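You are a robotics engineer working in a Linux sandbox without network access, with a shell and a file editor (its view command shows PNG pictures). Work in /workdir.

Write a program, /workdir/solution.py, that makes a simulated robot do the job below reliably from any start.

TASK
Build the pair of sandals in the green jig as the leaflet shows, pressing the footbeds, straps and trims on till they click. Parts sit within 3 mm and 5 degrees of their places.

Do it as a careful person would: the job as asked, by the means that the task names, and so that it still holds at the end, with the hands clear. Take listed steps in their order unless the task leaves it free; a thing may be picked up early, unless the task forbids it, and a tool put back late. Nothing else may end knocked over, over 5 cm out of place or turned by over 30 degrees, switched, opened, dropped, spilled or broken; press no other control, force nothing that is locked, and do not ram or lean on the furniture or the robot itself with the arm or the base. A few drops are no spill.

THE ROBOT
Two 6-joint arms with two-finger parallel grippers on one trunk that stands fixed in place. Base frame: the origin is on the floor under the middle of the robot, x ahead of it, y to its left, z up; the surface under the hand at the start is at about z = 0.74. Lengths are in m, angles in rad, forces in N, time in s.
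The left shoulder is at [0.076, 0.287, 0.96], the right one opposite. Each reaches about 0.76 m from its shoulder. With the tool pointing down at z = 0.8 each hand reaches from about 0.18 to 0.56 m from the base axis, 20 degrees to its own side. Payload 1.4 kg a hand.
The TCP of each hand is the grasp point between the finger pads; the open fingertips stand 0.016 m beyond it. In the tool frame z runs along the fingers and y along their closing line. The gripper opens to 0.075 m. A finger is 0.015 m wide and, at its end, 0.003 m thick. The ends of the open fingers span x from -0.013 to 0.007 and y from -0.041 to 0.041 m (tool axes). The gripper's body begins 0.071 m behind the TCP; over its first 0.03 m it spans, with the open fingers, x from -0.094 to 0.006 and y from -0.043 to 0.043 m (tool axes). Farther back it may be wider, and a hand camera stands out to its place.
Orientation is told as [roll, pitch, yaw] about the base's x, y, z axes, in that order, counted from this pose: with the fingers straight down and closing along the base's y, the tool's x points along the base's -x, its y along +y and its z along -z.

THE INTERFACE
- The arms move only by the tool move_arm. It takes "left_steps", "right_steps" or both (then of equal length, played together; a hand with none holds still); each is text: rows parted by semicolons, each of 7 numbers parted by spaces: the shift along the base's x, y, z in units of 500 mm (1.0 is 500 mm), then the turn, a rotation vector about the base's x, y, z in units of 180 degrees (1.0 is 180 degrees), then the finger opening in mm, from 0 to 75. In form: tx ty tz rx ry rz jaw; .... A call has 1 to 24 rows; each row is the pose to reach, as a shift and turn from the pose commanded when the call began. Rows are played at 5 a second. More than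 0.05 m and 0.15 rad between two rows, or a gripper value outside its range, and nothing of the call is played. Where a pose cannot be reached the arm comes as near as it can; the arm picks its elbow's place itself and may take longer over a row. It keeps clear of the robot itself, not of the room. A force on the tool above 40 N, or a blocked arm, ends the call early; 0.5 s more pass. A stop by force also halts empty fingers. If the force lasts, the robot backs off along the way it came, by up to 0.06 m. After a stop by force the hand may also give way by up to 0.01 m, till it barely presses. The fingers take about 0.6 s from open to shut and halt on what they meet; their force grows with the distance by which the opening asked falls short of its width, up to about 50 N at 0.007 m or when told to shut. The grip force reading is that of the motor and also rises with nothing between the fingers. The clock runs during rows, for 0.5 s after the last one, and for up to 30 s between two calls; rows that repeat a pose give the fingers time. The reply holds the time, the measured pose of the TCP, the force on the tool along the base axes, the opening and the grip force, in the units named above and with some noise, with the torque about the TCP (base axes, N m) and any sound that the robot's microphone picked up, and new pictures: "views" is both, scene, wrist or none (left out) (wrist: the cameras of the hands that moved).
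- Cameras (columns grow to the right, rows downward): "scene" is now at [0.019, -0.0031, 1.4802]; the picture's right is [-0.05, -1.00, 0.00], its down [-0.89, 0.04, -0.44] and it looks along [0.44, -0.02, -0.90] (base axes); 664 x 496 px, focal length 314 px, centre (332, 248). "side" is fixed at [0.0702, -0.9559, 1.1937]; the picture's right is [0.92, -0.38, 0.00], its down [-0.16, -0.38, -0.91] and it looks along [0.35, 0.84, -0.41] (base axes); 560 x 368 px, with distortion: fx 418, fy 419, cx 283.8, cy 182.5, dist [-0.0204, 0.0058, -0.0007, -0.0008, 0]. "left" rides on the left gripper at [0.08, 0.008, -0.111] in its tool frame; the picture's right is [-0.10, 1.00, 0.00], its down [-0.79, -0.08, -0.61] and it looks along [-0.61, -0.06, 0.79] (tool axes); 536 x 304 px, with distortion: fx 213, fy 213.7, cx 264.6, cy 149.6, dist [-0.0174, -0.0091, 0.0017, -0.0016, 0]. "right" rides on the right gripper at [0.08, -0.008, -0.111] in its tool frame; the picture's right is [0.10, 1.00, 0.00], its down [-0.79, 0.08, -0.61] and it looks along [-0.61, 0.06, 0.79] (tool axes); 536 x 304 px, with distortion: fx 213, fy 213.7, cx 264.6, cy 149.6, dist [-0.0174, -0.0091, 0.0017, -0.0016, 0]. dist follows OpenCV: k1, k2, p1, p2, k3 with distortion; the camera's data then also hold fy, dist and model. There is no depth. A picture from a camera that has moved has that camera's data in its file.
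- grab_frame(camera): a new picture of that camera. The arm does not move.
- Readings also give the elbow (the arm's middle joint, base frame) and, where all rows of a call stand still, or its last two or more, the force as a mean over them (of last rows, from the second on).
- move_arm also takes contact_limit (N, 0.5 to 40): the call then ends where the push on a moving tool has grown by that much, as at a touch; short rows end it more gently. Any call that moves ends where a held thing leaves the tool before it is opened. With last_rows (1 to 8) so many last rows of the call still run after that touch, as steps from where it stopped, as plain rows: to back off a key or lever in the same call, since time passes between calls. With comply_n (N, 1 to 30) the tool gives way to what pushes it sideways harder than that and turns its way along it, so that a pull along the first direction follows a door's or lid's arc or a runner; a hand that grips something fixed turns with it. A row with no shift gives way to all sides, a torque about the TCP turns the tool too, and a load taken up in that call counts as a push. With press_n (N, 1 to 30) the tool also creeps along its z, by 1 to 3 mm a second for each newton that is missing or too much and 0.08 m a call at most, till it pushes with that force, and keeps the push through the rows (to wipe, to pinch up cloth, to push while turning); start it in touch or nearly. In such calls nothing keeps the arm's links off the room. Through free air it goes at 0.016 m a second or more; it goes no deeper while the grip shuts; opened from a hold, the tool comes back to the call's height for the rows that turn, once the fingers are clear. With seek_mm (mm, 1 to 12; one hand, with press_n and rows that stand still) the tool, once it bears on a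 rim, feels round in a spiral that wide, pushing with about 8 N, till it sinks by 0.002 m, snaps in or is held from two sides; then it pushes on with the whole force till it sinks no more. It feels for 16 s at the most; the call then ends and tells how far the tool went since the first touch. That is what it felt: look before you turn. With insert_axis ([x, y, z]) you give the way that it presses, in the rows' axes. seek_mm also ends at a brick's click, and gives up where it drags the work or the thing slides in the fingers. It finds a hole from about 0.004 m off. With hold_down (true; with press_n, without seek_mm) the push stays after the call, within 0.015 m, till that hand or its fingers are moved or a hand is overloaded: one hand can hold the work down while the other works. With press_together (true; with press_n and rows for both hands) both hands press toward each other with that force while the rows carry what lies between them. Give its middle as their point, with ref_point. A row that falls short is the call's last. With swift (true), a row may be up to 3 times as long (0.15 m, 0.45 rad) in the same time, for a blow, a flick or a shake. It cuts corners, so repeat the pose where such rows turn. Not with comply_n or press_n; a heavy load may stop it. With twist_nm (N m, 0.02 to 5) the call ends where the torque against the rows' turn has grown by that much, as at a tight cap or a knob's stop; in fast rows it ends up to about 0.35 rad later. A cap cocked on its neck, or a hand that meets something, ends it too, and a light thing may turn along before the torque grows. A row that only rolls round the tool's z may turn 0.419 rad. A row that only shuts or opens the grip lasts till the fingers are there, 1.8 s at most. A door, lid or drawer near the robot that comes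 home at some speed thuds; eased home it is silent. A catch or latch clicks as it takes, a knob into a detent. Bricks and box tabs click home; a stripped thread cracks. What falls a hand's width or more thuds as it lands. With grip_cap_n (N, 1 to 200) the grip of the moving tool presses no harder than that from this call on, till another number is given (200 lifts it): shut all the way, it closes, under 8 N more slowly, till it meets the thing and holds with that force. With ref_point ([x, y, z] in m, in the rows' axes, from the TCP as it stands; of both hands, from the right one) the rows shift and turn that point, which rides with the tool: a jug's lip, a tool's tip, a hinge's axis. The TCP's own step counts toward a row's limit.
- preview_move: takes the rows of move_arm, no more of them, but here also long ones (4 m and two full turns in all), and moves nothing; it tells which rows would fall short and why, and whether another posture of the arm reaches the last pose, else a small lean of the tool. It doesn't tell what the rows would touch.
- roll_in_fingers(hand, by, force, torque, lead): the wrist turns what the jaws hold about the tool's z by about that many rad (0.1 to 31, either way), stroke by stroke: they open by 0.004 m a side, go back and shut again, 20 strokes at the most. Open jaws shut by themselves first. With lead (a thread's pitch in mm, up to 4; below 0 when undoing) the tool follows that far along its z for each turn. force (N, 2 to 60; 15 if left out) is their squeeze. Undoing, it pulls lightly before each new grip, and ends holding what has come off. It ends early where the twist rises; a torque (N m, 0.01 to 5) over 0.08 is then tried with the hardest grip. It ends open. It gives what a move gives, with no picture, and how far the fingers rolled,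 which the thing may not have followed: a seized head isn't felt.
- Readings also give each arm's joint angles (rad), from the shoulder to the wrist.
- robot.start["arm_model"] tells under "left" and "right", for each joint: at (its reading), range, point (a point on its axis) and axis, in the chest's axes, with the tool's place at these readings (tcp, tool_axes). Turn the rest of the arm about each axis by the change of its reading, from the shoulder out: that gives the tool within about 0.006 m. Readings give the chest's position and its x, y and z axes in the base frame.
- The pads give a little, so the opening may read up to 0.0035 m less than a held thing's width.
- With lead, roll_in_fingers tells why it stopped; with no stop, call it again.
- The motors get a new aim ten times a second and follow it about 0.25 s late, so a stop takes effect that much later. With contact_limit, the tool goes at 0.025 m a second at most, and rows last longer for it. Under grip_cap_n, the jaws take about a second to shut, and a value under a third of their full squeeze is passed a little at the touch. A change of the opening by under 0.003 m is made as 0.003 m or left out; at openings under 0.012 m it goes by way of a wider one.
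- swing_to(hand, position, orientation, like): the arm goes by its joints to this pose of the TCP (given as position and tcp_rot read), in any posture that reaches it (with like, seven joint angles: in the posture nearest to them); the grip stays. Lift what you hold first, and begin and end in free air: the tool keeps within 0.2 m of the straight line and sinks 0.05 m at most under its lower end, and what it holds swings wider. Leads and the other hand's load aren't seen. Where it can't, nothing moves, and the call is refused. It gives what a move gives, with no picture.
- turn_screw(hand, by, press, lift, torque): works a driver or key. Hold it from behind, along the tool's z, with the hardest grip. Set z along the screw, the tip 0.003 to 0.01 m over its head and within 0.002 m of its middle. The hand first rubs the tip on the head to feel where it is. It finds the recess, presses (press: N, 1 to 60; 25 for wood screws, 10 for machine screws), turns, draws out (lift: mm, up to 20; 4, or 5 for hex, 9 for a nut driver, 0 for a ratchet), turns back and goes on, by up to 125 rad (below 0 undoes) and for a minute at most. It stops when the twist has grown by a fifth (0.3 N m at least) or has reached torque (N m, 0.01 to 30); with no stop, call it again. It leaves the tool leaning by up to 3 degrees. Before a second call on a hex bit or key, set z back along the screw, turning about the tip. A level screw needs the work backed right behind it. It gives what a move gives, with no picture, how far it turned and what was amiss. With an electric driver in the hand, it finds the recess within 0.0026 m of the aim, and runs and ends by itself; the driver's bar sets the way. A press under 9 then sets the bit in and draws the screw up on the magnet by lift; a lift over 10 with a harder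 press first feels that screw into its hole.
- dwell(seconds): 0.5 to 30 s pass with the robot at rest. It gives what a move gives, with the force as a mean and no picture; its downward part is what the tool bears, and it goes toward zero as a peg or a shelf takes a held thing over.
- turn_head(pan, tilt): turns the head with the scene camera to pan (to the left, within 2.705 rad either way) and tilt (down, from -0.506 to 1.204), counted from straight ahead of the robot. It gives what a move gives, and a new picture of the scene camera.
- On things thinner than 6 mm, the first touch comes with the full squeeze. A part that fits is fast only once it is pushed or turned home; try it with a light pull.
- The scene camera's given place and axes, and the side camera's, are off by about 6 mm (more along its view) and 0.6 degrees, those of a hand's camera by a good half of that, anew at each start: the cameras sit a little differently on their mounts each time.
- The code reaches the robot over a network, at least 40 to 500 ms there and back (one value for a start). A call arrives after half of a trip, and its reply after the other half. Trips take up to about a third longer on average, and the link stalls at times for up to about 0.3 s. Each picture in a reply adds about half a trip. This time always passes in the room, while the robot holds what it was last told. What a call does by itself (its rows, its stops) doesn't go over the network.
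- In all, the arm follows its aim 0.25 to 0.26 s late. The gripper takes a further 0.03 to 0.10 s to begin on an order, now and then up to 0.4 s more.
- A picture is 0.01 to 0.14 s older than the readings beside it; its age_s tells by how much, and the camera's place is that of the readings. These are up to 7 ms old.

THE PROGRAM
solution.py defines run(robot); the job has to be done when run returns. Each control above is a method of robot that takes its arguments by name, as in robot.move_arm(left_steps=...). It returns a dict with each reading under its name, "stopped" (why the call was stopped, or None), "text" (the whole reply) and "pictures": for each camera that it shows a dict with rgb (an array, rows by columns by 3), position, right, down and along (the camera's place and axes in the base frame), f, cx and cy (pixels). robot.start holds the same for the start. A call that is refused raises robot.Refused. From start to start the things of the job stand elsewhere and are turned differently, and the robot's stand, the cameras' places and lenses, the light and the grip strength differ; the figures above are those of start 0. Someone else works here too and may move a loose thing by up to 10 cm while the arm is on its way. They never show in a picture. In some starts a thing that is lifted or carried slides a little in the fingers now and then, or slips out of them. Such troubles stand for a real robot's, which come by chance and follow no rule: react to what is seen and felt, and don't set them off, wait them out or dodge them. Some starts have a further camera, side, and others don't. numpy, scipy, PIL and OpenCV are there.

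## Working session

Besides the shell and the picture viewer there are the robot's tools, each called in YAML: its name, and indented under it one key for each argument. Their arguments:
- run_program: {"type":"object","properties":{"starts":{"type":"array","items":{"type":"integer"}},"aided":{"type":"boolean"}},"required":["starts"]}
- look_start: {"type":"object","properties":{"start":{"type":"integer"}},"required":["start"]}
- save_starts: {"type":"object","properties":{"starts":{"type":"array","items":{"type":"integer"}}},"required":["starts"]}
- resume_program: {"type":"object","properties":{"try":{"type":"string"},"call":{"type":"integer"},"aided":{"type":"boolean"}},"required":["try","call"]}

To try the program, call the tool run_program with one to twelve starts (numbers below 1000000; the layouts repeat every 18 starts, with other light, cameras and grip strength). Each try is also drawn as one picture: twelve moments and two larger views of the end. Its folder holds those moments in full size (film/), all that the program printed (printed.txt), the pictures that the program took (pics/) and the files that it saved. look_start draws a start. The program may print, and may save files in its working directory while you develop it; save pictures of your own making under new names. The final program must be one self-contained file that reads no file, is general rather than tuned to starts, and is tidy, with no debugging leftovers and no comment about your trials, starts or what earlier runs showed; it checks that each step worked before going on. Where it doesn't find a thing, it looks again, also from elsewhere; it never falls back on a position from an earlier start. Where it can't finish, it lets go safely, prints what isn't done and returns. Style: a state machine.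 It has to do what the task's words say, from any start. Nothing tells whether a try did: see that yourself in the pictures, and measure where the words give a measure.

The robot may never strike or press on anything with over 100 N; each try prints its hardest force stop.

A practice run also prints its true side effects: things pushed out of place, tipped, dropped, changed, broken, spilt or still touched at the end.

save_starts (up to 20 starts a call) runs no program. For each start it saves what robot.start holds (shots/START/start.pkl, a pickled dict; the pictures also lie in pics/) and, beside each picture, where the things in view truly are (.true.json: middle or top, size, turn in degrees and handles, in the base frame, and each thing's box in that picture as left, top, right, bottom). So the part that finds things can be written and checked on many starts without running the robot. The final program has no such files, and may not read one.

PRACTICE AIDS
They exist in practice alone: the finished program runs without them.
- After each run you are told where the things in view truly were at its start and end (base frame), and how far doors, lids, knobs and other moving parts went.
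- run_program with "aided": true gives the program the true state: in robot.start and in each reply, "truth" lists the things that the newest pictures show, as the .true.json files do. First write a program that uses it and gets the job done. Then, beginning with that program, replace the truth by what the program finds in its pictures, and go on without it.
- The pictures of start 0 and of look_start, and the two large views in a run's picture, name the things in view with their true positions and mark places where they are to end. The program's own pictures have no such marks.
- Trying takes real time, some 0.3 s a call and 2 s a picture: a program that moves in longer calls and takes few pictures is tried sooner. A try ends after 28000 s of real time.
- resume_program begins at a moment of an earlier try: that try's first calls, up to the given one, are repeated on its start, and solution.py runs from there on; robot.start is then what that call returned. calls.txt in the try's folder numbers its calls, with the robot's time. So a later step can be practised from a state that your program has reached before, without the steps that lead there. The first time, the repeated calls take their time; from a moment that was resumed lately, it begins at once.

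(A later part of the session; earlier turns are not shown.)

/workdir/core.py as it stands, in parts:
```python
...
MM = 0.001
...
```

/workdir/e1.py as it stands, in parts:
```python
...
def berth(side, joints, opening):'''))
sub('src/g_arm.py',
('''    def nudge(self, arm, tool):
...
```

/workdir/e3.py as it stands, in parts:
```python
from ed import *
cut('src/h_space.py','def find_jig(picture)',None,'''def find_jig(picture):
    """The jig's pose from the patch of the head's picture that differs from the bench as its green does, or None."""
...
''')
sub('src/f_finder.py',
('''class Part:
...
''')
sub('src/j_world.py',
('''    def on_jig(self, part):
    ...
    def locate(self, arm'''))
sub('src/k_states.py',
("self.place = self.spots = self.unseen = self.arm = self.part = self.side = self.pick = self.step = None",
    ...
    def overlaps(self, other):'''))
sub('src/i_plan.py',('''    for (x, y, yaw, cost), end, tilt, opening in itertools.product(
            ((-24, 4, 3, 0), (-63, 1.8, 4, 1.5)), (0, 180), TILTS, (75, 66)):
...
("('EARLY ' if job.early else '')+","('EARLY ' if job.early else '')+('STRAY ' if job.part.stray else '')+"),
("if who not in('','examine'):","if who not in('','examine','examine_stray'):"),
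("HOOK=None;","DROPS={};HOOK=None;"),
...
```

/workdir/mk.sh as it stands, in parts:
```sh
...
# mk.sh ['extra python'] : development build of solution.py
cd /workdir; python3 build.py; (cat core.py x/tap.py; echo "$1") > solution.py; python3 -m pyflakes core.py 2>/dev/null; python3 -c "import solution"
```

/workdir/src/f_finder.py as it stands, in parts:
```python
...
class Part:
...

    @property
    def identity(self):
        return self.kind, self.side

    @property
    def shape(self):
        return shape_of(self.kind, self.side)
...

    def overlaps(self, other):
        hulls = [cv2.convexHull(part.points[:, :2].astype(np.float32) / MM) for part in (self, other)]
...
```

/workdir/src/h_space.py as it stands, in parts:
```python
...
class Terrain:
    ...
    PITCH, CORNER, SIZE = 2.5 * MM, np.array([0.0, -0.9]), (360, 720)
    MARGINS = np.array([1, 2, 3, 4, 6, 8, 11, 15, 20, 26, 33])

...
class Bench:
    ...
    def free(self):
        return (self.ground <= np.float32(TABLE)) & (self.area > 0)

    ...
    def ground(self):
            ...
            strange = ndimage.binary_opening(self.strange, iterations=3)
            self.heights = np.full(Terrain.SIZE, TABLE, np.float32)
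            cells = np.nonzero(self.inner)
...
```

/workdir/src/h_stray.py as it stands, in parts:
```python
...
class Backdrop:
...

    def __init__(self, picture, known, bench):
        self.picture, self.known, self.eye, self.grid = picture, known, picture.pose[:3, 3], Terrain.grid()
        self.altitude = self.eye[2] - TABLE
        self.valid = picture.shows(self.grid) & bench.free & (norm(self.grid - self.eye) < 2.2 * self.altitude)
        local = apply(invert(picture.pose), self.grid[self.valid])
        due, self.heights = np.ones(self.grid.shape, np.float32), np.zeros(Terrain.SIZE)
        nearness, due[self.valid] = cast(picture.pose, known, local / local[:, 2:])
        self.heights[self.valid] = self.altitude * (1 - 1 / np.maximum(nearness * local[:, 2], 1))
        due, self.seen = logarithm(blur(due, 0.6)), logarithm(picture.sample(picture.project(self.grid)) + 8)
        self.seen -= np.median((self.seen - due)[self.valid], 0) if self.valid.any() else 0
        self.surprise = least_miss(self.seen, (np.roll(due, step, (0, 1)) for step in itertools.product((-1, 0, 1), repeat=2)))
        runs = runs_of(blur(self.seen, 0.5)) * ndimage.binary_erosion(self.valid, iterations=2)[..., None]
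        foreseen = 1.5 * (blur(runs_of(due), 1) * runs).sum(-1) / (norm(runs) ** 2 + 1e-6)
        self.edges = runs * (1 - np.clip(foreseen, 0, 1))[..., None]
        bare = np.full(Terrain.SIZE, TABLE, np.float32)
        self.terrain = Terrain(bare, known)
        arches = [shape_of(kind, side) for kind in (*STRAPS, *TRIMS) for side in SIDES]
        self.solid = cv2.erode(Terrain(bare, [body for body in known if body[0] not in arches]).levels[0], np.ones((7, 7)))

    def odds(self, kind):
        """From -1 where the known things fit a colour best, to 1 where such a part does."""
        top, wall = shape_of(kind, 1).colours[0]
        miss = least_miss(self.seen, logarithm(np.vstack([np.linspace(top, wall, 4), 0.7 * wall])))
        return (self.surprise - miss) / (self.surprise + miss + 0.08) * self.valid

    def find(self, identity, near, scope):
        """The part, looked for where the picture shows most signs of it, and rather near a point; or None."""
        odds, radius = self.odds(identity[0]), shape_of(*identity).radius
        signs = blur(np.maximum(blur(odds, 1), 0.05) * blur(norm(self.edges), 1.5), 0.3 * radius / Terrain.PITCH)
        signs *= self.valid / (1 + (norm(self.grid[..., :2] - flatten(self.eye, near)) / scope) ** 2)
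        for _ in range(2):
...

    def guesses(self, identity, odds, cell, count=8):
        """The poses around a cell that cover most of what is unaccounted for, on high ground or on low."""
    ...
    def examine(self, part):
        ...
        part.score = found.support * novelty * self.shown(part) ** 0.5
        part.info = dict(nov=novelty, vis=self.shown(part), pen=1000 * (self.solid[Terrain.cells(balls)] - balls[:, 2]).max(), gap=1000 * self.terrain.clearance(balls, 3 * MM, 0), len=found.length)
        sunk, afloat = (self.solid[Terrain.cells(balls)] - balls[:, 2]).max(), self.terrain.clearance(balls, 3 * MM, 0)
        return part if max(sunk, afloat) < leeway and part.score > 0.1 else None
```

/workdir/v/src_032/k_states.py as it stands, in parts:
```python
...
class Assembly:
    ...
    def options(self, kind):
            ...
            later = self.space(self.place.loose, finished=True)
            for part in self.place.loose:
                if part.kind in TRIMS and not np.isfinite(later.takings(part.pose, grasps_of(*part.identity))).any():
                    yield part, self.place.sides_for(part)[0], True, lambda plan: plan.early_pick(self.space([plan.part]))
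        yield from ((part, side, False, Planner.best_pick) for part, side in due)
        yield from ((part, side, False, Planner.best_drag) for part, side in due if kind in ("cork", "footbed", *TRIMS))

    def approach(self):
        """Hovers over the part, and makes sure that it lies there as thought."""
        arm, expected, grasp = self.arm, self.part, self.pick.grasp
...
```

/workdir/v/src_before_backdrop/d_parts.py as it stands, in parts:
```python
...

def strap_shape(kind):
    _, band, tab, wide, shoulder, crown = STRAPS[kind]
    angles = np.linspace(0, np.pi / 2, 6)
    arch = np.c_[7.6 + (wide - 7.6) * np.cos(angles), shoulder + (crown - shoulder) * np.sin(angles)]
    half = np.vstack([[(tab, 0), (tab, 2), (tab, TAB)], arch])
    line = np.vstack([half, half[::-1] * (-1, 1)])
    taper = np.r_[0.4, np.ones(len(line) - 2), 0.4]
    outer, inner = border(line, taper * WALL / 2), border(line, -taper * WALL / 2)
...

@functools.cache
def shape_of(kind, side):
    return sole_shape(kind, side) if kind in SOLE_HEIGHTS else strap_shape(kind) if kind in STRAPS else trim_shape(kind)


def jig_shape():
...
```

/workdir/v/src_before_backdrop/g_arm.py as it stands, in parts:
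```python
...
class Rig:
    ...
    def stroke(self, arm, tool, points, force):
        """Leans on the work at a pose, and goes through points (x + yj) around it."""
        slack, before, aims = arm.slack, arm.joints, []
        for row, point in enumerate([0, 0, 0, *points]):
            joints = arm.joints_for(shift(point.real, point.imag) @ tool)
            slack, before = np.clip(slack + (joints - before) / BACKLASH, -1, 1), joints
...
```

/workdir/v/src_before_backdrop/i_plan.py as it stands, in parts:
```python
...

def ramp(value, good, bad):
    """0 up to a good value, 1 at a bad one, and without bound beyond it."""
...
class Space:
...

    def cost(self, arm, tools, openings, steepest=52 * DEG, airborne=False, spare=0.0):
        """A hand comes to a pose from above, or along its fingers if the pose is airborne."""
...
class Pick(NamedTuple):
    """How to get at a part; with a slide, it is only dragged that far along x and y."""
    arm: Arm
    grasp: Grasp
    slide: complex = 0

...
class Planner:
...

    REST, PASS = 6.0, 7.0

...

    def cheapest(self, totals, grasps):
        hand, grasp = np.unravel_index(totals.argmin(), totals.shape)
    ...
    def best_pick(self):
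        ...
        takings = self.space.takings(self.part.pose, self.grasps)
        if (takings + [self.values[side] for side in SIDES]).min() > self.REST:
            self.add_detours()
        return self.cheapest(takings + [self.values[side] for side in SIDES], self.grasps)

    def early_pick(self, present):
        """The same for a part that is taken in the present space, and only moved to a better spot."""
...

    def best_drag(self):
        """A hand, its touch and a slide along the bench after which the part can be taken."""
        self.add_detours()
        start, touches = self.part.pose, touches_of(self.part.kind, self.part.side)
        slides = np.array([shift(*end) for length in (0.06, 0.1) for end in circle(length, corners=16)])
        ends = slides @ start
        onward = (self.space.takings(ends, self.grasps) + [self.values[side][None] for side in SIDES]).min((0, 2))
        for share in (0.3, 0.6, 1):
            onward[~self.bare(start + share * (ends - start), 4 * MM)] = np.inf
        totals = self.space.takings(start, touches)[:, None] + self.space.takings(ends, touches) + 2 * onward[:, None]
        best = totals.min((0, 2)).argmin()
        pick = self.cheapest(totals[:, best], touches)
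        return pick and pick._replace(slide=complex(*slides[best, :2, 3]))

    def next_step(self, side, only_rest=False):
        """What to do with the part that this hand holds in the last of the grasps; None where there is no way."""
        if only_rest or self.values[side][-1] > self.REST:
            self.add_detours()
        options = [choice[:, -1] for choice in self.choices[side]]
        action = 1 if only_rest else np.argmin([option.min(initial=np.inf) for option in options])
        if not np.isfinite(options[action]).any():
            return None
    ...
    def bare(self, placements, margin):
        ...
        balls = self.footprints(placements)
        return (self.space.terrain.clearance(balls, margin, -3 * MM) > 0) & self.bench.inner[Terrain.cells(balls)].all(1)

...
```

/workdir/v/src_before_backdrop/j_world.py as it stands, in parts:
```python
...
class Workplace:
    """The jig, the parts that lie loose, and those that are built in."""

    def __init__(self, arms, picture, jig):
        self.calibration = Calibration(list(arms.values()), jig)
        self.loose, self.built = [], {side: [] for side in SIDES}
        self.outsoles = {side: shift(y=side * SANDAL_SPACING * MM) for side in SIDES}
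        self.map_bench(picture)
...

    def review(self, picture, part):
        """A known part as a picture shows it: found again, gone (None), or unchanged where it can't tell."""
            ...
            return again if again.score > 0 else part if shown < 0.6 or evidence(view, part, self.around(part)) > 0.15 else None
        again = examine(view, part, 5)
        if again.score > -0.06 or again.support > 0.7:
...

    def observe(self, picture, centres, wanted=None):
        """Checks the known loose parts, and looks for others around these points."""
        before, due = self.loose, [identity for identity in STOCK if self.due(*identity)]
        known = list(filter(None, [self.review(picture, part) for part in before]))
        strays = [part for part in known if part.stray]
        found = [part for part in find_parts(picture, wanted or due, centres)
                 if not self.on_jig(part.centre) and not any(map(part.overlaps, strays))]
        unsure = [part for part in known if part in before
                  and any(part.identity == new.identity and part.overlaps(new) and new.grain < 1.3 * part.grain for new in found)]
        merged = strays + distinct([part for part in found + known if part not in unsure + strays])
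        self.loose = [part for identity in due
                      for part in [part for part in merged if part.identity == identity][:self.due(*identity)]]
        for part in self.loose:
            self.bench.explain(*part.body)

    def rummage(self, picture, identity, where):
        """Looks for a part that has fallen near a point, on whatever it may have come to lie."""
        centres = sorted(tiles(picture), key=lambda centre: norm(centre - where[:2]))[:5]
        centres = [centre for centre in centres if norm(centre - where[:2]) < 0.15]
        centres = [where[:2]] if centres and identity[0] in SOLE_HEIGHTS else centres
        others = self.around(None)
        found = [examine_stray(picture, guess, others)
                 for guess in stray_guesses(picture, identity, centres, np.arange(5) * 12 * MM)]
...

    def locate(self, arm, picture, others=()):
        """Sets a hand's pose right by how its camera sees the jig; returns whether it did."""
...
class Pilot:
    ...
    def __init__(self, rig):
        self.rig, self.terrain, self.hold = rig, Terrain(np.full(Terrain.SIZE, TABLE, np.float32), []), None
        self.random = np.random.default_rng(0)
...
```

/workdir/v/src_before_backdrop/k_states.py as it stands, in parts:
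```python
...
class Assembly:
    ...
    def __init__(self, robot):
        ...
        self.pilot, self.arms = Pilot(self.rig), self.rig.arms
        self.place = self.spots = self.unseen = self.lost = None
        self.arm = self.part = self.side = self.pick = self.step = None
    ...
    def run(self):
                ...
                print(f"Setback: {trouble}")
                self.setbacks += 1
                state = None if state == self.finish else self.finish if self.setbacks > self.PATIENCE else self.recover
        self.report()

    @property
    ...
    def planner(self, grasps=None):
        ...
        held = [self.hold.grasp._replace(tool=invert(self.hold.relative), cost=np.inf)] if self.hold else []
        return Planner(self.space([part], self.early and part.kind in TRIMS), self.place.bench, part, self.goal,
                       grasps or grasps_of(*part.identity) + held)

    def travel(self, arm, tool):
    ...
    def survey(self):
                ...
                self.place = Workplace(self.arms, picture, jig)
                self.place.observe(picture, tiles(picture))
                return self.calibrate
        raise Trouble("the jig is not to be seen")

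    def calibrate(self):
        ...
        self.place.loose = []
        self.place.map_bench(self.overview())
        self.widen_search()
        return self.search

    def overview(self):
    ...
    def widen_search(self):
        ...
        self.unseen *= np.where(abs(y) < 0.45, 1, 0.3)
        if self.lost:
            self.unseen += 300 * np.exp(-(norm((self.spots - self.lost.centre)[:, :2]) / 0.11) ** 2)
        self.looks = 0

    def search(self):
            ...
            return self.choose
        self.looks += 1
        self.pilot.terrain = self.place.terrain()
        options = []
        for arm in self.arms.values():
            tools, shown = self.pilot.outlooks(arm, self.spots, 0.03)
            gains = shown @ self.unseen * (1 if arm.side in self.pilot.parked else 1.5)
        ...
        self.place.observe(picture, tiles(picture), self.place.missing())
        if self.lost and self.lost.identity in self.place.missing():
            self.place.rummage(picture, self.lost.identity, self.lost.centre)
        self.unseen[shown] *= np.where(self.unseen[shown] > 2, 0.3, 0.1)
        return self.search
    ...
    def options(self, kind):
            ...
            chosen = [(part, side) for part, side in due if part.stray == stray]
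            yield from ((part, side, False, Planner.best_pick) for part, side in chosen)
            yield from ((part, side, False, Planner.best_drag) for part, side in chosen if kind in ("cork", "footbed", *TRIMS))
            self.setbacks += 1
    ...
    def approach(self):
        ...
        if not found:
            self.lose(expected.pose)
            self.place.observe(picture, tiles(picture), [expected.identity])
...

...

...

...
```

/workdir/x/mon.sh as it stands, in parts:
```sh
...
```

```bash
cd /workdir && python3 - <<'E'
from ed import *
cut('src/h_stray.py','    def __init__(self, picture, known, bench):','    def odds(self','''    def __init__(self, picture, known, bench):
        self.picture, self.known, self.eye, self.grid = picture, known, picture.pose[:3, 3], Terrain.grid()
        self.altitude = self.eye[2] - TABLE
        self.terrain = Terrain(Terrain.BARE, known)
        solids = [body for body in known if body[0].radius > 0.1]
        self.solid = cv2.erode(Terrain(Terrain.BARE, solids).levels[0], np.ones((7, 7)))
        self.valid = ndimage.binary_erosion(picture.shows(self.grid) & bench.free, iterations=2)
        self.valid &= norm(self.grid - self.eye) < 2.2 * self.altitude
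        self.heights, due = self.foresee()
        self.seen = logarithm(picture.sample(picture.project(self.grid)) + 8)
        self.seen -= np.median((self.seen - due)[self.valid], 0) if self.valid.any() else 0
        self.surprise = least_miss(self.seen, (np.roll(due, step, (0, 1)) for step in itertools.product((-1, 0, 1), repeat=2)))
        runs = runs_of(blur(self.seen, 0.5)) * self.valid[..., None]
        foreseen = 1.5 * (blur(runs_of(due), 1) * runs).sum(-1) / (norm(runs) ** 2 + 1e-6)
        self.edges = runs * (1 - np.clip(foreseen, 0, 1))[..., None]

    def foresee(self):
        """The height and the colour of the known thing that hides each cell; it is dark under an arch."""
        near = ndimage.binary_dilation(self.valid, iterations=3)
        local = apply(invert(self.picture.pose), self.grid[near])
        scales, due = np.ones(Terrain.SIZE), np.ones(self.grid.shape, np.float32)
        nearness, due[near] = cast(self.picture.pose, self.known, local / local[:, 2:])
        scales[near] = 1 / np.maximum(nearness * local[:, 2], 1)
        points = self.eye + (self.grid - self.eye) * scales[..., None]
        roofs = cv2.erode(self.terrain.levels[0], np.ones((5, 5)))[Terrain.cells(points)]
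        due[roofs > points[..., 2] + 0.015] *= 0.4
        return points[..., 2] - TABLE, logarithm(blur(due, 0.6))

''')
cut('src/h_stray.py','        signs *= self.valid /','    def guesses(','''        signs *= self.valid / (1 + (norm(self.grid[..., :2] - near[:2]) / scope) ** 2)
        found, least = [], max(0.25 * signs.max(), 0.004)
        for _ in range(3):
            cell = np.unravel_index(signs.argmax(), signs.shape)
            if signs[cell] > least:
                found += filter(None, map(self.examine, self.guesses(identity, odds, cell)))
            signs *= norm(self.grid - self.grid[cell]) > max(1.2 * radius, 0.04)
        return max(found, key=lambda part: part.score, default=None)

''')
sub('src/h_stray.py',("part.info = dict(","""pts = Terrain.cells(flatten(self.eye, balls[:, :3]))
        part.info = dict(col=100*self.odds(part.kind)[pts].mean(), """))
sub('src/h_space.py',("    MARGINS = np.array([1, 2, 3","    BARE = np.full(SIZE, TABLE, np.float32)\n    MARGINS = np.array([1, 2, 3"),
("self.heights = np.full(Terrain.SIZE, TABLE, np.float32)","self.heights = Terrain.BARE.copy()"),("self.ground <= np.float32(TABLE)","self.ground <= Terrain.BARE + 1 * MM"))
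sub('src/j_world.py',("Terrain(np.full(Terrain.SIZE, TABLE, np.float32), [])","Terrain(Terrain.BARE, [])"))
E
python3 build.py; cd x; export OMP_NUM_THREADS=1; (timeout 570 python3 n7.py strays "lambda k,c:k%2" > ../v/o1.txt 2>&1 & timeout 570 python3 n7.py strays "lambda k,c:k%2==0" > ../v/o2.txt 2>&1; wait); cat ../v/o1.txt ../v/o2.txt
```

```text
3:1 instep 155 BAD (234,90) sc 0.25 sup 0.67 col 8 nov 0.48 vis 0.61 pen -2 gap 2 len 142 7s
7:0 footbed 0 BAD (33,4) sc 0.43 sup 0.94 col 4 nov 0.58 vis 0.64 pen -8 gap 8 len 377 12s
9:1 toe 90 BAD (361,132) sc 0.12 sup 0.64 col -23 nov 0.27 vis 0.50 pen -1 gap -29 len 163 14s
9:2H toe 90 GHOST (391,53) sc 0.27 sup 0.68 col -31 nov 0.42 vis 0.88 pen 2 gap -31 len 71
11:1 cork 0 ok  (3,0) sc 0.20 sup 0.80 col 15 nov 0.38 vis 0.44 pen 0 gap -0 len 277 11s
13:0 footbed 3 none
13:1H footbed 3 BAD (39,15) sc 0.40 sup 0.64 col 43 nov 0.63 vis 0.99 pen 6 gap -6 len 310 10s
17:0 instep 90 BAD (367,89) sc 0.15 sup 0.57 col -1 nov 0.35 vis 0.60 pen -0 gap -45 len 88 13s
17:1H instep 90 GHOST (373,74) sc 0.20 sup 0.50 col 7 nov 0.40 vis 0.98 pen 0 gap -45 len 34
27:1H footbed 33 ok  (6,32) sc 0.20 sup 0.51 col 37 nov 0.40 vis 1.00 pen -3 gap 0 len 157 4s
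33:0 footbed 12 BAD (103,33) sc 0.15 sup 0.53 col 19 nov 0.30 vis 0.82 pen 6 gap -10 len 550 8s
35:0 toe 100 GHOST (128,92) sc 0.17 sup 0.61 col -70 nov 0.31 vis 0.77 pen 7 gap -23 len 267
35:1 toe 100 BAD (128,91) sc 0.76 sup 0.83 col -8 nov 0.92 vis 1.00 pen 3 gap -3 len 214 9s
35:2 toe 100 BAD (127,89) sc 0.63 sup 0.77 col 11 nov 0.90 vis 0.81 pen -0 gap 0 len 356 7s
39:1 toe 157 GHOST (13,82) sc 0.15 sup 0.54 col -28 nov 0.30 vis 0.87 pen 2 gap -51 len 279
39:4 toe 157 GHOST (6,109) sc 0.21 sup 0.56 col -38 nov 0.44 vis 0.75 pen -0 gap -40 len 199
43:3 toe 161 BAD (12,91) sc 0.32 sup 0.69 col -1 nov 0.77 vis 0.37 pen 0 gap -39 len 87 5s
43:4 toe 161 BAD (20,44) sc 0.12 sup 0.61 col 4 nov 0.68 vis 0.09 pen -1 gap 1 len 134 7s
43:5H toe 161 BAD (16,92) sc 0.67 sup 0.83 col 56 nov 0.80 vis 1.00 pen -0 gap 0 len 87 7s
43 37 11
20:1H cork 34 GHOST (86,20) sc 0.36 sup 0.63 col 10 nov 0.58 vis 0.96 pen 13 gap -62 len 185
24:0 toe 127 GHOST (19,51) sc 0.17 sup 0.70 col -8 nov 0.50 vis 0.24 pen -6 gap -61 len 91
24:1 toe 127 GHOST (16,84) sc 0.18 sup 0.74 col -14 nov 0.34 vis 0.50 pen 2 gap -58 len 143
24:3 toe 127 GHOST (247,149) sc 0.17 sup 0.79 col -5 nov 0.28 vis 0.58 pen 2 gap -24 len 217
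32:0 footbed 32 none
34:0 toe 90 GHOST (2,90) sc 0.15 sup 0.94 col -41 nov 0.20 vis 0.65 pen 1 gap -24 len 280
38:0 footbed 0 ok  (7,7) sc 0.21 sup 0.68 col -3 nov 0.46 vis 0.44 pen 2 gap -2 len 263 3s
40 40 0
```

```bash
cd /workdir && python3 - <<'E'
from ed import *
sub('src/h_stray.py',("return part if max(sunk, afloat) < leeway and part.score > 0.1 else None","return part if max(sunk, afloat) < leeway and self.shown(part) > 0.4 and part.score > 0.25 else None"),
("def find(self, identity, near, scope):","def find(self, identity, near, scope=0.15):"))
sub('src/f_finder.py',('''    def overlaps(self, other):''','''    def agrees(self, other):
        """Whether two sightings are of one part in one pose."""
        return (self.identity == other.identity and self.overlaps(other)
                and norm(misfit(self.kind, self.pose, other.pose)[3:]) < 7 * DEG)

    def overlaps(self, other):'''))
cut('src/j_world.py','    def review(self','        again = examine(view','''    def review_stray(self, picture, part):
        backdrop = Backdrop(picture, self.around(part), self.bench)
        if backdrop.shown(part) < 0.45:
            return part
        again = backdrop.examine(part)
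        if again and again.support > 0.75:
            return again
        found = filter(None, [again, backdrop.find(part.identity, part.centre, 0.03)])
        return max(found, key=lambda part: part.score, default=part if backdrop.novelty(part) > 0.5 else None)

    def review(self, picture, part):
        """A known part as a picture shows it: found again, gone (None), or unchanged where it can't tell."""
        eye, stray = picture.pose[:3, 3], part.stray or self.on_jig(part.points, -12 * MM)
        nearer = [other.body for other in self.loose if norm(other.centre - eye) < norm(part.centre - eye)]
        view = picture if stray else picture.without(nearer + self.work(self.jig)[1:])
        shown = view.shows(part.points).mean()
        if shown < 0.4 or view.grain(part.centre) > max(1.1 * part.grain, 1.3 * MM):
            return part
        if stray:
            return self.review_stray(picture, part)
''')
cut('src/j_world.py','    def observe(self','    def locate(','''    def observe(self, picture, centres, wanted=None):
        """Checks the known loose parts, and looks for others: on the bench around these points, and lost ones anywhere."""
        before, due = self.loose, [identity for identity in STOCK if self.due(*identity)]
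        known = list(filter(None, [self.review(picture, part) for part in before]))
        found = [part for part in find_parts(picture, wanted or due, centres) if not self.on_jig(part.centre)]
        strays = [part for part in known if part.stray and not any(map(part.agrees, found))]
        found = [part for part in found if not any(map(part.overlaps, strays))]
        unsure = [part for part in known if part.stray or part in before
                  and any(part.identity == new.identity and part.overlaps(new) and new.grain < 1.3 * part.grain for new in found)]
        merged = strays + distinct([part for part in found + known if part not in unsure])
        self.loose = [part for identity in due
                      for part in [part for part in merged if part.identity == identity][:self.due(*identity)]]
        for part in self.loose:
            self.bench.explain(*part.body)

    def rummage(self, picture):
        """Looks for lost parts, on whatever and in whatever way they may have come to lie."""
        for identity in self.missing():
            if identity in self.lost:
                self.loose += filter(None, [Backdrop(picture, self.around(None), self.bench).find(identity, self.lost[identity])])

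''')
sub('src/j_world.py',("and looks for others: on the bench around these points, and lost ones anywhere.","and looks for others around these points."),
("self.loose, self.built = [], {side: [] for side in SIDES}","self.loose, self.lost, self.built = [], {}, {side: [] for side in SIDES}"),
('"""The jig, the parts that lie loose, and those that are built in."""','"""The jig, the parts that lie loose, where lost ones were last, and those that are built in."""'))
sub('src/k_states.py',("self.place = self.spots = self.unseen = self.lost = None","self.place = self.spots = self.unseen = None"),
('''        self.place.observe(picture, tiles(picture))
        return picture
''','''        self.place.observe(picture, tiles(picture))
        self.place.rummage(picture)
        return picture
'''),
('''        if self.lost:
            self.unseen += 300 * np.exp(-(norm((self.spots - self.lost.centre)[:, :2]) / 0.11) ** 2)
''','''        for point in self.place.lost.values():
            self.unseen += 300 * np.exp(-(norm((self.spots - point)[:, :2]) / 0.11) ** 2)
'''),
('''        self.looks += 1
''','''        self.looks += 1
        if self.place.lost and self.looks == 3:
            self.overview()
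            return self.search
'''),
('''        if self.lost and self.lost.identity in self.place.missing():
            self.place.rummage(picture, self.lost.identity, self.lost.centre)
''','''        self.place.rummage(picture)
'''),
('''        self.overview()
        self.widen_search()
        self.setbacks += 1
''','''        for part in self.place.loose:
            if part.stray:
                self.lose(part)
        self.place.lost = dict.fromkeys(self.place.missing(), self.place.jig[:3, 3]) | self.place.lost
        self.overview()
        self.widen_search()
        self.setbacks += 1
'''),
('''    def lose(self, placement):
        """Notes that the part is no longer known, and where it was last."""
        self.place.forget(self.part)
        self.lost, self.pilot.hold = Part(*self.part.identity, placement), None
''','''    def lose(self, part, placement=None):
        """Notes that a part is no longer known, and where it was last."""
        self.place.forget(part)
        self.place.lost[part.identity] = apply(part.pose if placement is None else placement, part.shape.middle)
        self.pilot.hold = None
'''),
("self.lose(expected.pose)","self.lose(expected)"),("self.lose(placement)","self.lose(self.part, placement)"),
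("self.lose(hold.pose)","self.lose(self.part, hold.pose)"),("self.lose(self.goal)","self.lose(part, self.goal)"),
('''        self.setbacks, self.taboos, self.lost = 0, [], self.lost if self.place.missing() else None
''','''        self.place.lost = {identity: point for identity, point in self.place.lost.items() if identity in self.place.missing()}
        self.setbacks, self.taboos = 0, []
'''),
('''        return Planner(self.space([part], self.early and part.kind in TRIMS), self.place.bench, part, self.goal,
                       grasps or grasps_of(*part.identity) + held)
''','''        space = self.space([part], self.early and part.kind in TRIMS)
        rescues = space.rescues(part) if part.stray and not self.hold else []
        return Planner(space, self.place.bench, part, self.goal, grasps or grasps_of(*part.identity) + rescues + held)
'''),
('for part, side in chosen if kind in ("cork", "footbed", *TRIMS))','for part, side in chosen\n                        if stray or kind in ("cork", "footbed", *TRIMS))'),
("return self.drag if self.pick.slide else","return self.drag if any(self.pick.slide) else"),
('''"""Draws a part nearer with the fingertips on its top."""''','''"""Draws a part nearer, or off what it leans on, with the fingertips on its top."""'''),
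('''        self.setbacks += 1
        return self.choose

    def take(self):''','''        if self.part.stray:
            self.lose(self.part)
        self.setbacks += 1
        return self.search

    def take(self):'''),
("np.linspace(0, self.pick.slide, 20), LEANING)","np.linspace(np.zeros(3), self.pick.slide, 20), LEANING)"),
)
sub('src/g_arm.py',('"""Leans on the work at a pose, and goes through points (x + yj) around it."""','"""Leans on the work at a pose, and goes through points around it."""'),
("enumerate([0, 0, 0, *points])","enumerate(points[[0, 0, 0, *range(len(points))]])"),("shift(point.real, point.imag) @ tool","shift(*point) @ tool"))
sub('src/d_parts.py',('''def strap_shape(kind):
    _, band, tab, wide, shoulder, crown = STRAPS[kind]
''','''def strap_line(kind):
    """The middle of a strap's wall, from tab to tab."""
    _, _, tab, wide, shoulder, crown = STRAPS[kind]
'''),('''    line = np.vstack([half, half[::-1] * (-1, 1)])
''','''    return np.vstack([half, half[::-1] * (-1, 1)])


def strap_shape(kind):
    line, band, crown = strap_line(kind), STRAPS[kind].band, STRAPS[kind].crown
'''))
sub('src/i_plan.py',('''@functools.cache
def grasps_of(kind, side):
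    grasps = (peg_grasps() if kind == "outsole" else sole_grasps(kind, side) if kind in SOLE_HEIGHTS
              else strap_grasps(kind) if kind in STRAPS else trim_grasps(kind))
''','''def rescue_grasps(kind):
    """For a strap that lies anyhow: across its band or its wall, at points all along it and from all sides."""
    line, band = strap_line(kind), STRAPS[kind].band
    for k, angle, end in itertools.product((1, 2, 4, 6, 8), np.radians(range(0, 360, 15)), (0, np.pi)):
        along, tool = line[k + 1] - line[k], turn(y=angle) @ turn(z=end) @ shift(2 * MM, 0, -8 * MM)
        wall = shift(0, *(line[k] + along / 2) * MM) @ turn(x=np.arctan2(along[1], along[0]) - np.pi / 2)
        yield Grasp(wall @ tool, WALL * MM, 17 * MM, 1.5, np.inf)
        yield Grasp(wall @ turn(z=np.pi / 2) @ tool, band * MM, (band + 14) * MM, 1, np.inf)


@functools.cache
def grasps_of(kind, side, rescue=False):
    grasps = (rescue_grasps(kind) if rescue else peg_grasps() if kind == "outsole" else sole_grasps(kind, side)
              if kind in SOLE_HEIGHTS else strap_grasps(kind) if kind in STRAPS else trim_grasps(kind))
'''),
('''def ramp(value''','''def nudges_of(part):
    """The same for a part that lies anyhow: on a high point near its middle."""
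    points = carry(part.pose, skin(part.shape, 2.5 * MM))[:, :3]
    point = points[(points[:, 2] - 0.8 * norm((points - part.centre)[:, :2])).argmax()]
    return [Grasp(invert(part.pose) @ from_above(*point / MM, yaw, tilt), 0, 5 * MM)
            for yaw, tilt in itertools.product(np.radians(range(0, 360, 20)), TILTS)]


def ramp(value'''),
('''    def cost(self, arm, tools,''','''    def rescues(self, part, count=60):
        """The best of the further grasps that are free to take a stray strap."""
        if part.kind not in STRAPS:
            return []
        grasps = grasps_of(*part.identity, True)
        costs = self.takings(part.pose, grasps).min(0)
        return [grasps[k] for k in np.argsort(costs)[:count] if np.isfinite(costs[k])]

    def cost(self, arm, tools,'''),
('"""How to get at a part; with a slide, it is only dragged that far along x and y."""','"""How to get at a part; with a slide, it is only dragged that far."""'),
("slide: complex = 0","slide: tuple = ()"),
('''        return self.cheapest(takings + [self.values[side] for side in SIDES], self.grasps)

    def early''','''        return self.cheapest(takings + self.prospects, self.grasps)

    def early'''),
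("if (takings + [self.values[side] for side in SIDES]).min() > self.REST:","if (takings + self.prospects).min() > self.REST:"),
('''    def cheapest(self''','''    @property
    def prospects(self):
        """The cost of the way on from each hand's each grasp; a stray part is better put aside than left."""
        return np.minimum([self.values[side] for side in SIDES], self.LAST_RESORT if self.part.stray else np.inf)

    def cheapest(self'''),
("    REST, PASS = 6.0, 7.0","    REST, PASS, LAST_RESORT = 6.0, 7.0, 30.0"),
)
cut('src/i_plan.py','    def best_drag(self)','    def next_step','''    def best_drag(self):
        """A hand, its touch and a slide after which the part can be taken; a stray part sinks on the way."""
        self.add_detours()
        part, start = self.part, self.part.pose
        touches = nudges_of(part) if part.stray else touches_of(*part.identity)
        slides = np.array([shift(*end) for length in (0.06, 0.1) for end in circle(length, corners=16)])
        onward = (self.space.takings(slides @ start, self.grasps) + self.prospects[:, None]).min((0, 2))
        way = start + np.multiply.outer((0, 0.15, 0.3, 0.6, 1), slides @ start - start)
        if part.stray:
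            footing = np.minimum(self.space.terrain.clearance(self.footprints(way), 0, 0), 0)
            onward = np.minimum(onward, 2 * self.LAST_RESORT) - footing.sum(0) / (2 * MM)
            touch = apply(start @ touches[0].tool, (0, 0, FINGER[0, 0] * MM))
            slides[:, 2, 3] = np.clip(part.points[:, 2].min() + np.ptp(part.shape.points, axis=0).min() - touch[2], -0.015, 0)
        else:
            onward[~self.bare(way[2:], 4 * MM).all(0)] = np.inf
        totals = self.space.takings(start, touches)[:, None] + self.space.takings(slides @ start, touches) + 2 * onward[:, None]
        best = totals.min((0, 2)).argmin()
        pick = self.cheapest(totals[:, best], touches)
        return pick and pick._replace(slide=slides[best, :3, 3])

''')
sub('src/i_plan.py',("self.bench.inner[Terrain.cells(balls)].all(1)","self.bench.inner[Terrain.cells(balls)].all(-1)"))
sub('x/tap.py',("if who not in('','examine','examine_stray'):","if who not in('','examine'):"))
E
./mk.sh; cat > x/n10.py <<'E'
from n7 import *
C=cases(sys.argv[1]);st=start(0);arms={s:Arm(s,st) for s in SIDES}
for key in sys.argv[2:]:
    k,v=map(int,key.split(':'));c=C[k];d=c['views'][v];P=d['picture'];idn=(c['kind'],c['side']);bench=types.SimpleNamespace(free=c['bare'],inner=cv2.erode(c['area'],np.ones((13,13),np.uint8)))
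    p=Backdrop(P,d['known'],bench).find(idn,np.array(c['truth']['centre']),.02)
    if not p: print(key,'none');continue
    t0=time.time();space=Space(arms,Terrain(c['ground'],d['known']));side=c['side'] if c['kind'] in SOLE_HEIGHTS else 1
    goal=d['jig']@d['outsoles'][side]@seat(c['kind']);R=space.rescues(p);G=grasps_of(*idn);pl=Planner(space,bench,p,goal,G+R);pick=pl.best_pick()
    tk=space.takings(p.pose,G+R);print(key,c['kind'],c['truth']['tilt'],np.round(errs(c,p)),'plain',np.isfinite(tk[:,:len(G)]).sum(),'rescues',len(R),end=' ')
    if pick:
        i=[g is pick.grasp for g in G+R].index(True);h=SIDES.index(pick.arm.side)
        print('pick arm %d w %.0f %s take %.1f on %.1f'%(pick.arm.side,pick.grasp.width*1000,'R' if i>=len(G) else '',tk[h,i],pl.values[pick.arm.side][i]),[round(float(ch[:,i].min(initial=99)),1) for ch in pl.choices[pick.arm.side]],end=' ')
    dr=pl.best_drag();print('drag',dr and (dr.arm.side,dr.slide*1000),'%.0fs'%(time.time()-t0),flush=True)
print(len(grasps_of('toe',1,True)))
E
cd x; export OMP_NUM_THREADS=1; (timeout 570 python3 n10.py strays 2:0 3:2 24:1 34:0 35:1 39:1 43:1 > ../v/o1.txt 2>&1 & timeout 570 python3 n10.py strays 27:0 32:1 20:0 19:0 31:1 0:0 25:0 > ../v/o2.txt 2>&1; wait); cat ../v/o1.txt ../v/o2.txt
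```

```text
2:0 none
3:2 instep 155 [  3. 158.] plain 1 rescues 60 pick arm 1 w 26 R take 1.3 on 9.5 [99.0, 99.0, 9.5] drag (1, array([  -0., -100.,  -15.])) 3s
24:1 toe 127 [  2. 127.] plain 0 rescues 29 pick arm -1 w 24 R take 1.3 on 8.5 [99.0, 99.0, 8.5] drag (-1, array([-100.,    0.,  -15.])) 2s
34:0 toe 90 [ 2. 90.] plain 15 rescues 35 pick arm 1 w 3  take 0.0 on 7.8 [99.0, 13.8, 7.8] drag (1, array([38.3, 92.4, -1.3])) 2s
35:1 toe 100 [  1. 103.] plain 4 rescues 9 pick arm 1 w 65  take 1.5 on 13.8 [99.0, 13.8, 17.4] drag (-1, array([-100. ,    0. ,   -1.7])) 1s
39:1 toe 157 [  5. 158.] plain 0 rescues 45 pick arm -1 w 24 R take 1.3 on 8.6 [99.0, 99.0, 8.6] drag (1, array([-23. , -55.4, -15. ])) 1s
43:1 toe 161 [  4. 158.] plain 0 rescues 8 pick arm -1 w 24 R take 1.4 on 11.5 [99.0, 99.0, 11.5] drag (-1, array([-92.4, -38.3, -15. ])) 1s
672
27:0 footbed 33 [ 3. 33.] plain 26 rescues 0 pick arm -1 w 56  take 1.7 on 0.1 [0.1] drag (-1, array([-60.,   0., -15.])) 2s
32:1 footbed 32 [ 5. 31.] plain 28 rescues 0 pick arm -1 w 56  take 1.6 on 0.1 [0.1] drag (-1, array([-55.4, -23. , -15. ])) 1s
20:0 cork 34 [ 1. 34.] plain 44 rescues 0 pick arm 1 w 56  take 0.6 on 0.0 [0.0] drag (1, array([ 42.4,  42.4, -15. ])) 2s
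19:0 cork 20 [ 8. 20.] plain 47 rescues 0 pick arm 1 w 56  take 0.3 on 0.1 [0.1] drag (1, array([ 23. ,  55.4, -15. ])) 2s
31:1 cork 30 [ 1. 29.] plain 6 rescues 0 pick arm -1 w 56  take 2.0 on 0.0 [0.0] drag (-1, array([ 23. ,  55.4, -15. ])) 2s
0:0 footbed 8 [3. 9.] plain 57 rescues 0 pick arm -1 w 56  take 0.1 on 0.1 [0.1] drag (-1, array([-60. ,   0. ,  -8.6])) 1s
25:0 outsole 13 [ 1. 13.] plain 28 rescues 0 pick arm -1 w 8  take 0.3 on 0.2 [0.2] drag (-1, array([-60.,   0.,   0.])) 1s
672
```

```bash
cd /workdir && python3 - <<'E'
from ed import *
sub('src/j_world.py',("backdrop.find(part.identity, part.centre, 0.03)","backdrop.find(part.identity, flatten(backdrop.eye, part.centre), 0.04)"))
sub('x/tap.py',("    global fit\n","""    global fit
    find=Backdrop.find
    def found(B,identity,near,*a):
        t=time.process_time();r=find(B,identity,near,*a)
        say('    rummage',identity[0],r and '%s tilt %.0f sc %.2f sup %.2f %s'%(r.centre*1000,np.degrees(np.arccos(np.clip(r.pose[2,2],-1,1))),r.score,r.support,{k:round(float(v),2) for k,v in r.info.items()}),'cpu %.0f'%(time.process_time()-t));return r
    Backdrop.find=found
"""),("+'%s side %d arm %d at %s tilt %.0f'%(","+('DRAG ' if any(job.pick.slide) else '')+'w %.0f '%(job.pick.grasp.width*1000)+'%s side %d arm %d at %s tilt %.0f'%("))
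E
./mk.sh "DROPS=dict.fromkeys(SOLE_HEIGHTS,.04)|dict.fromkeys(STRAPS,.22)|dict.fromkeys(TRIMS,.1)"; pgrep -f mon.sh
```

```text
6808
```

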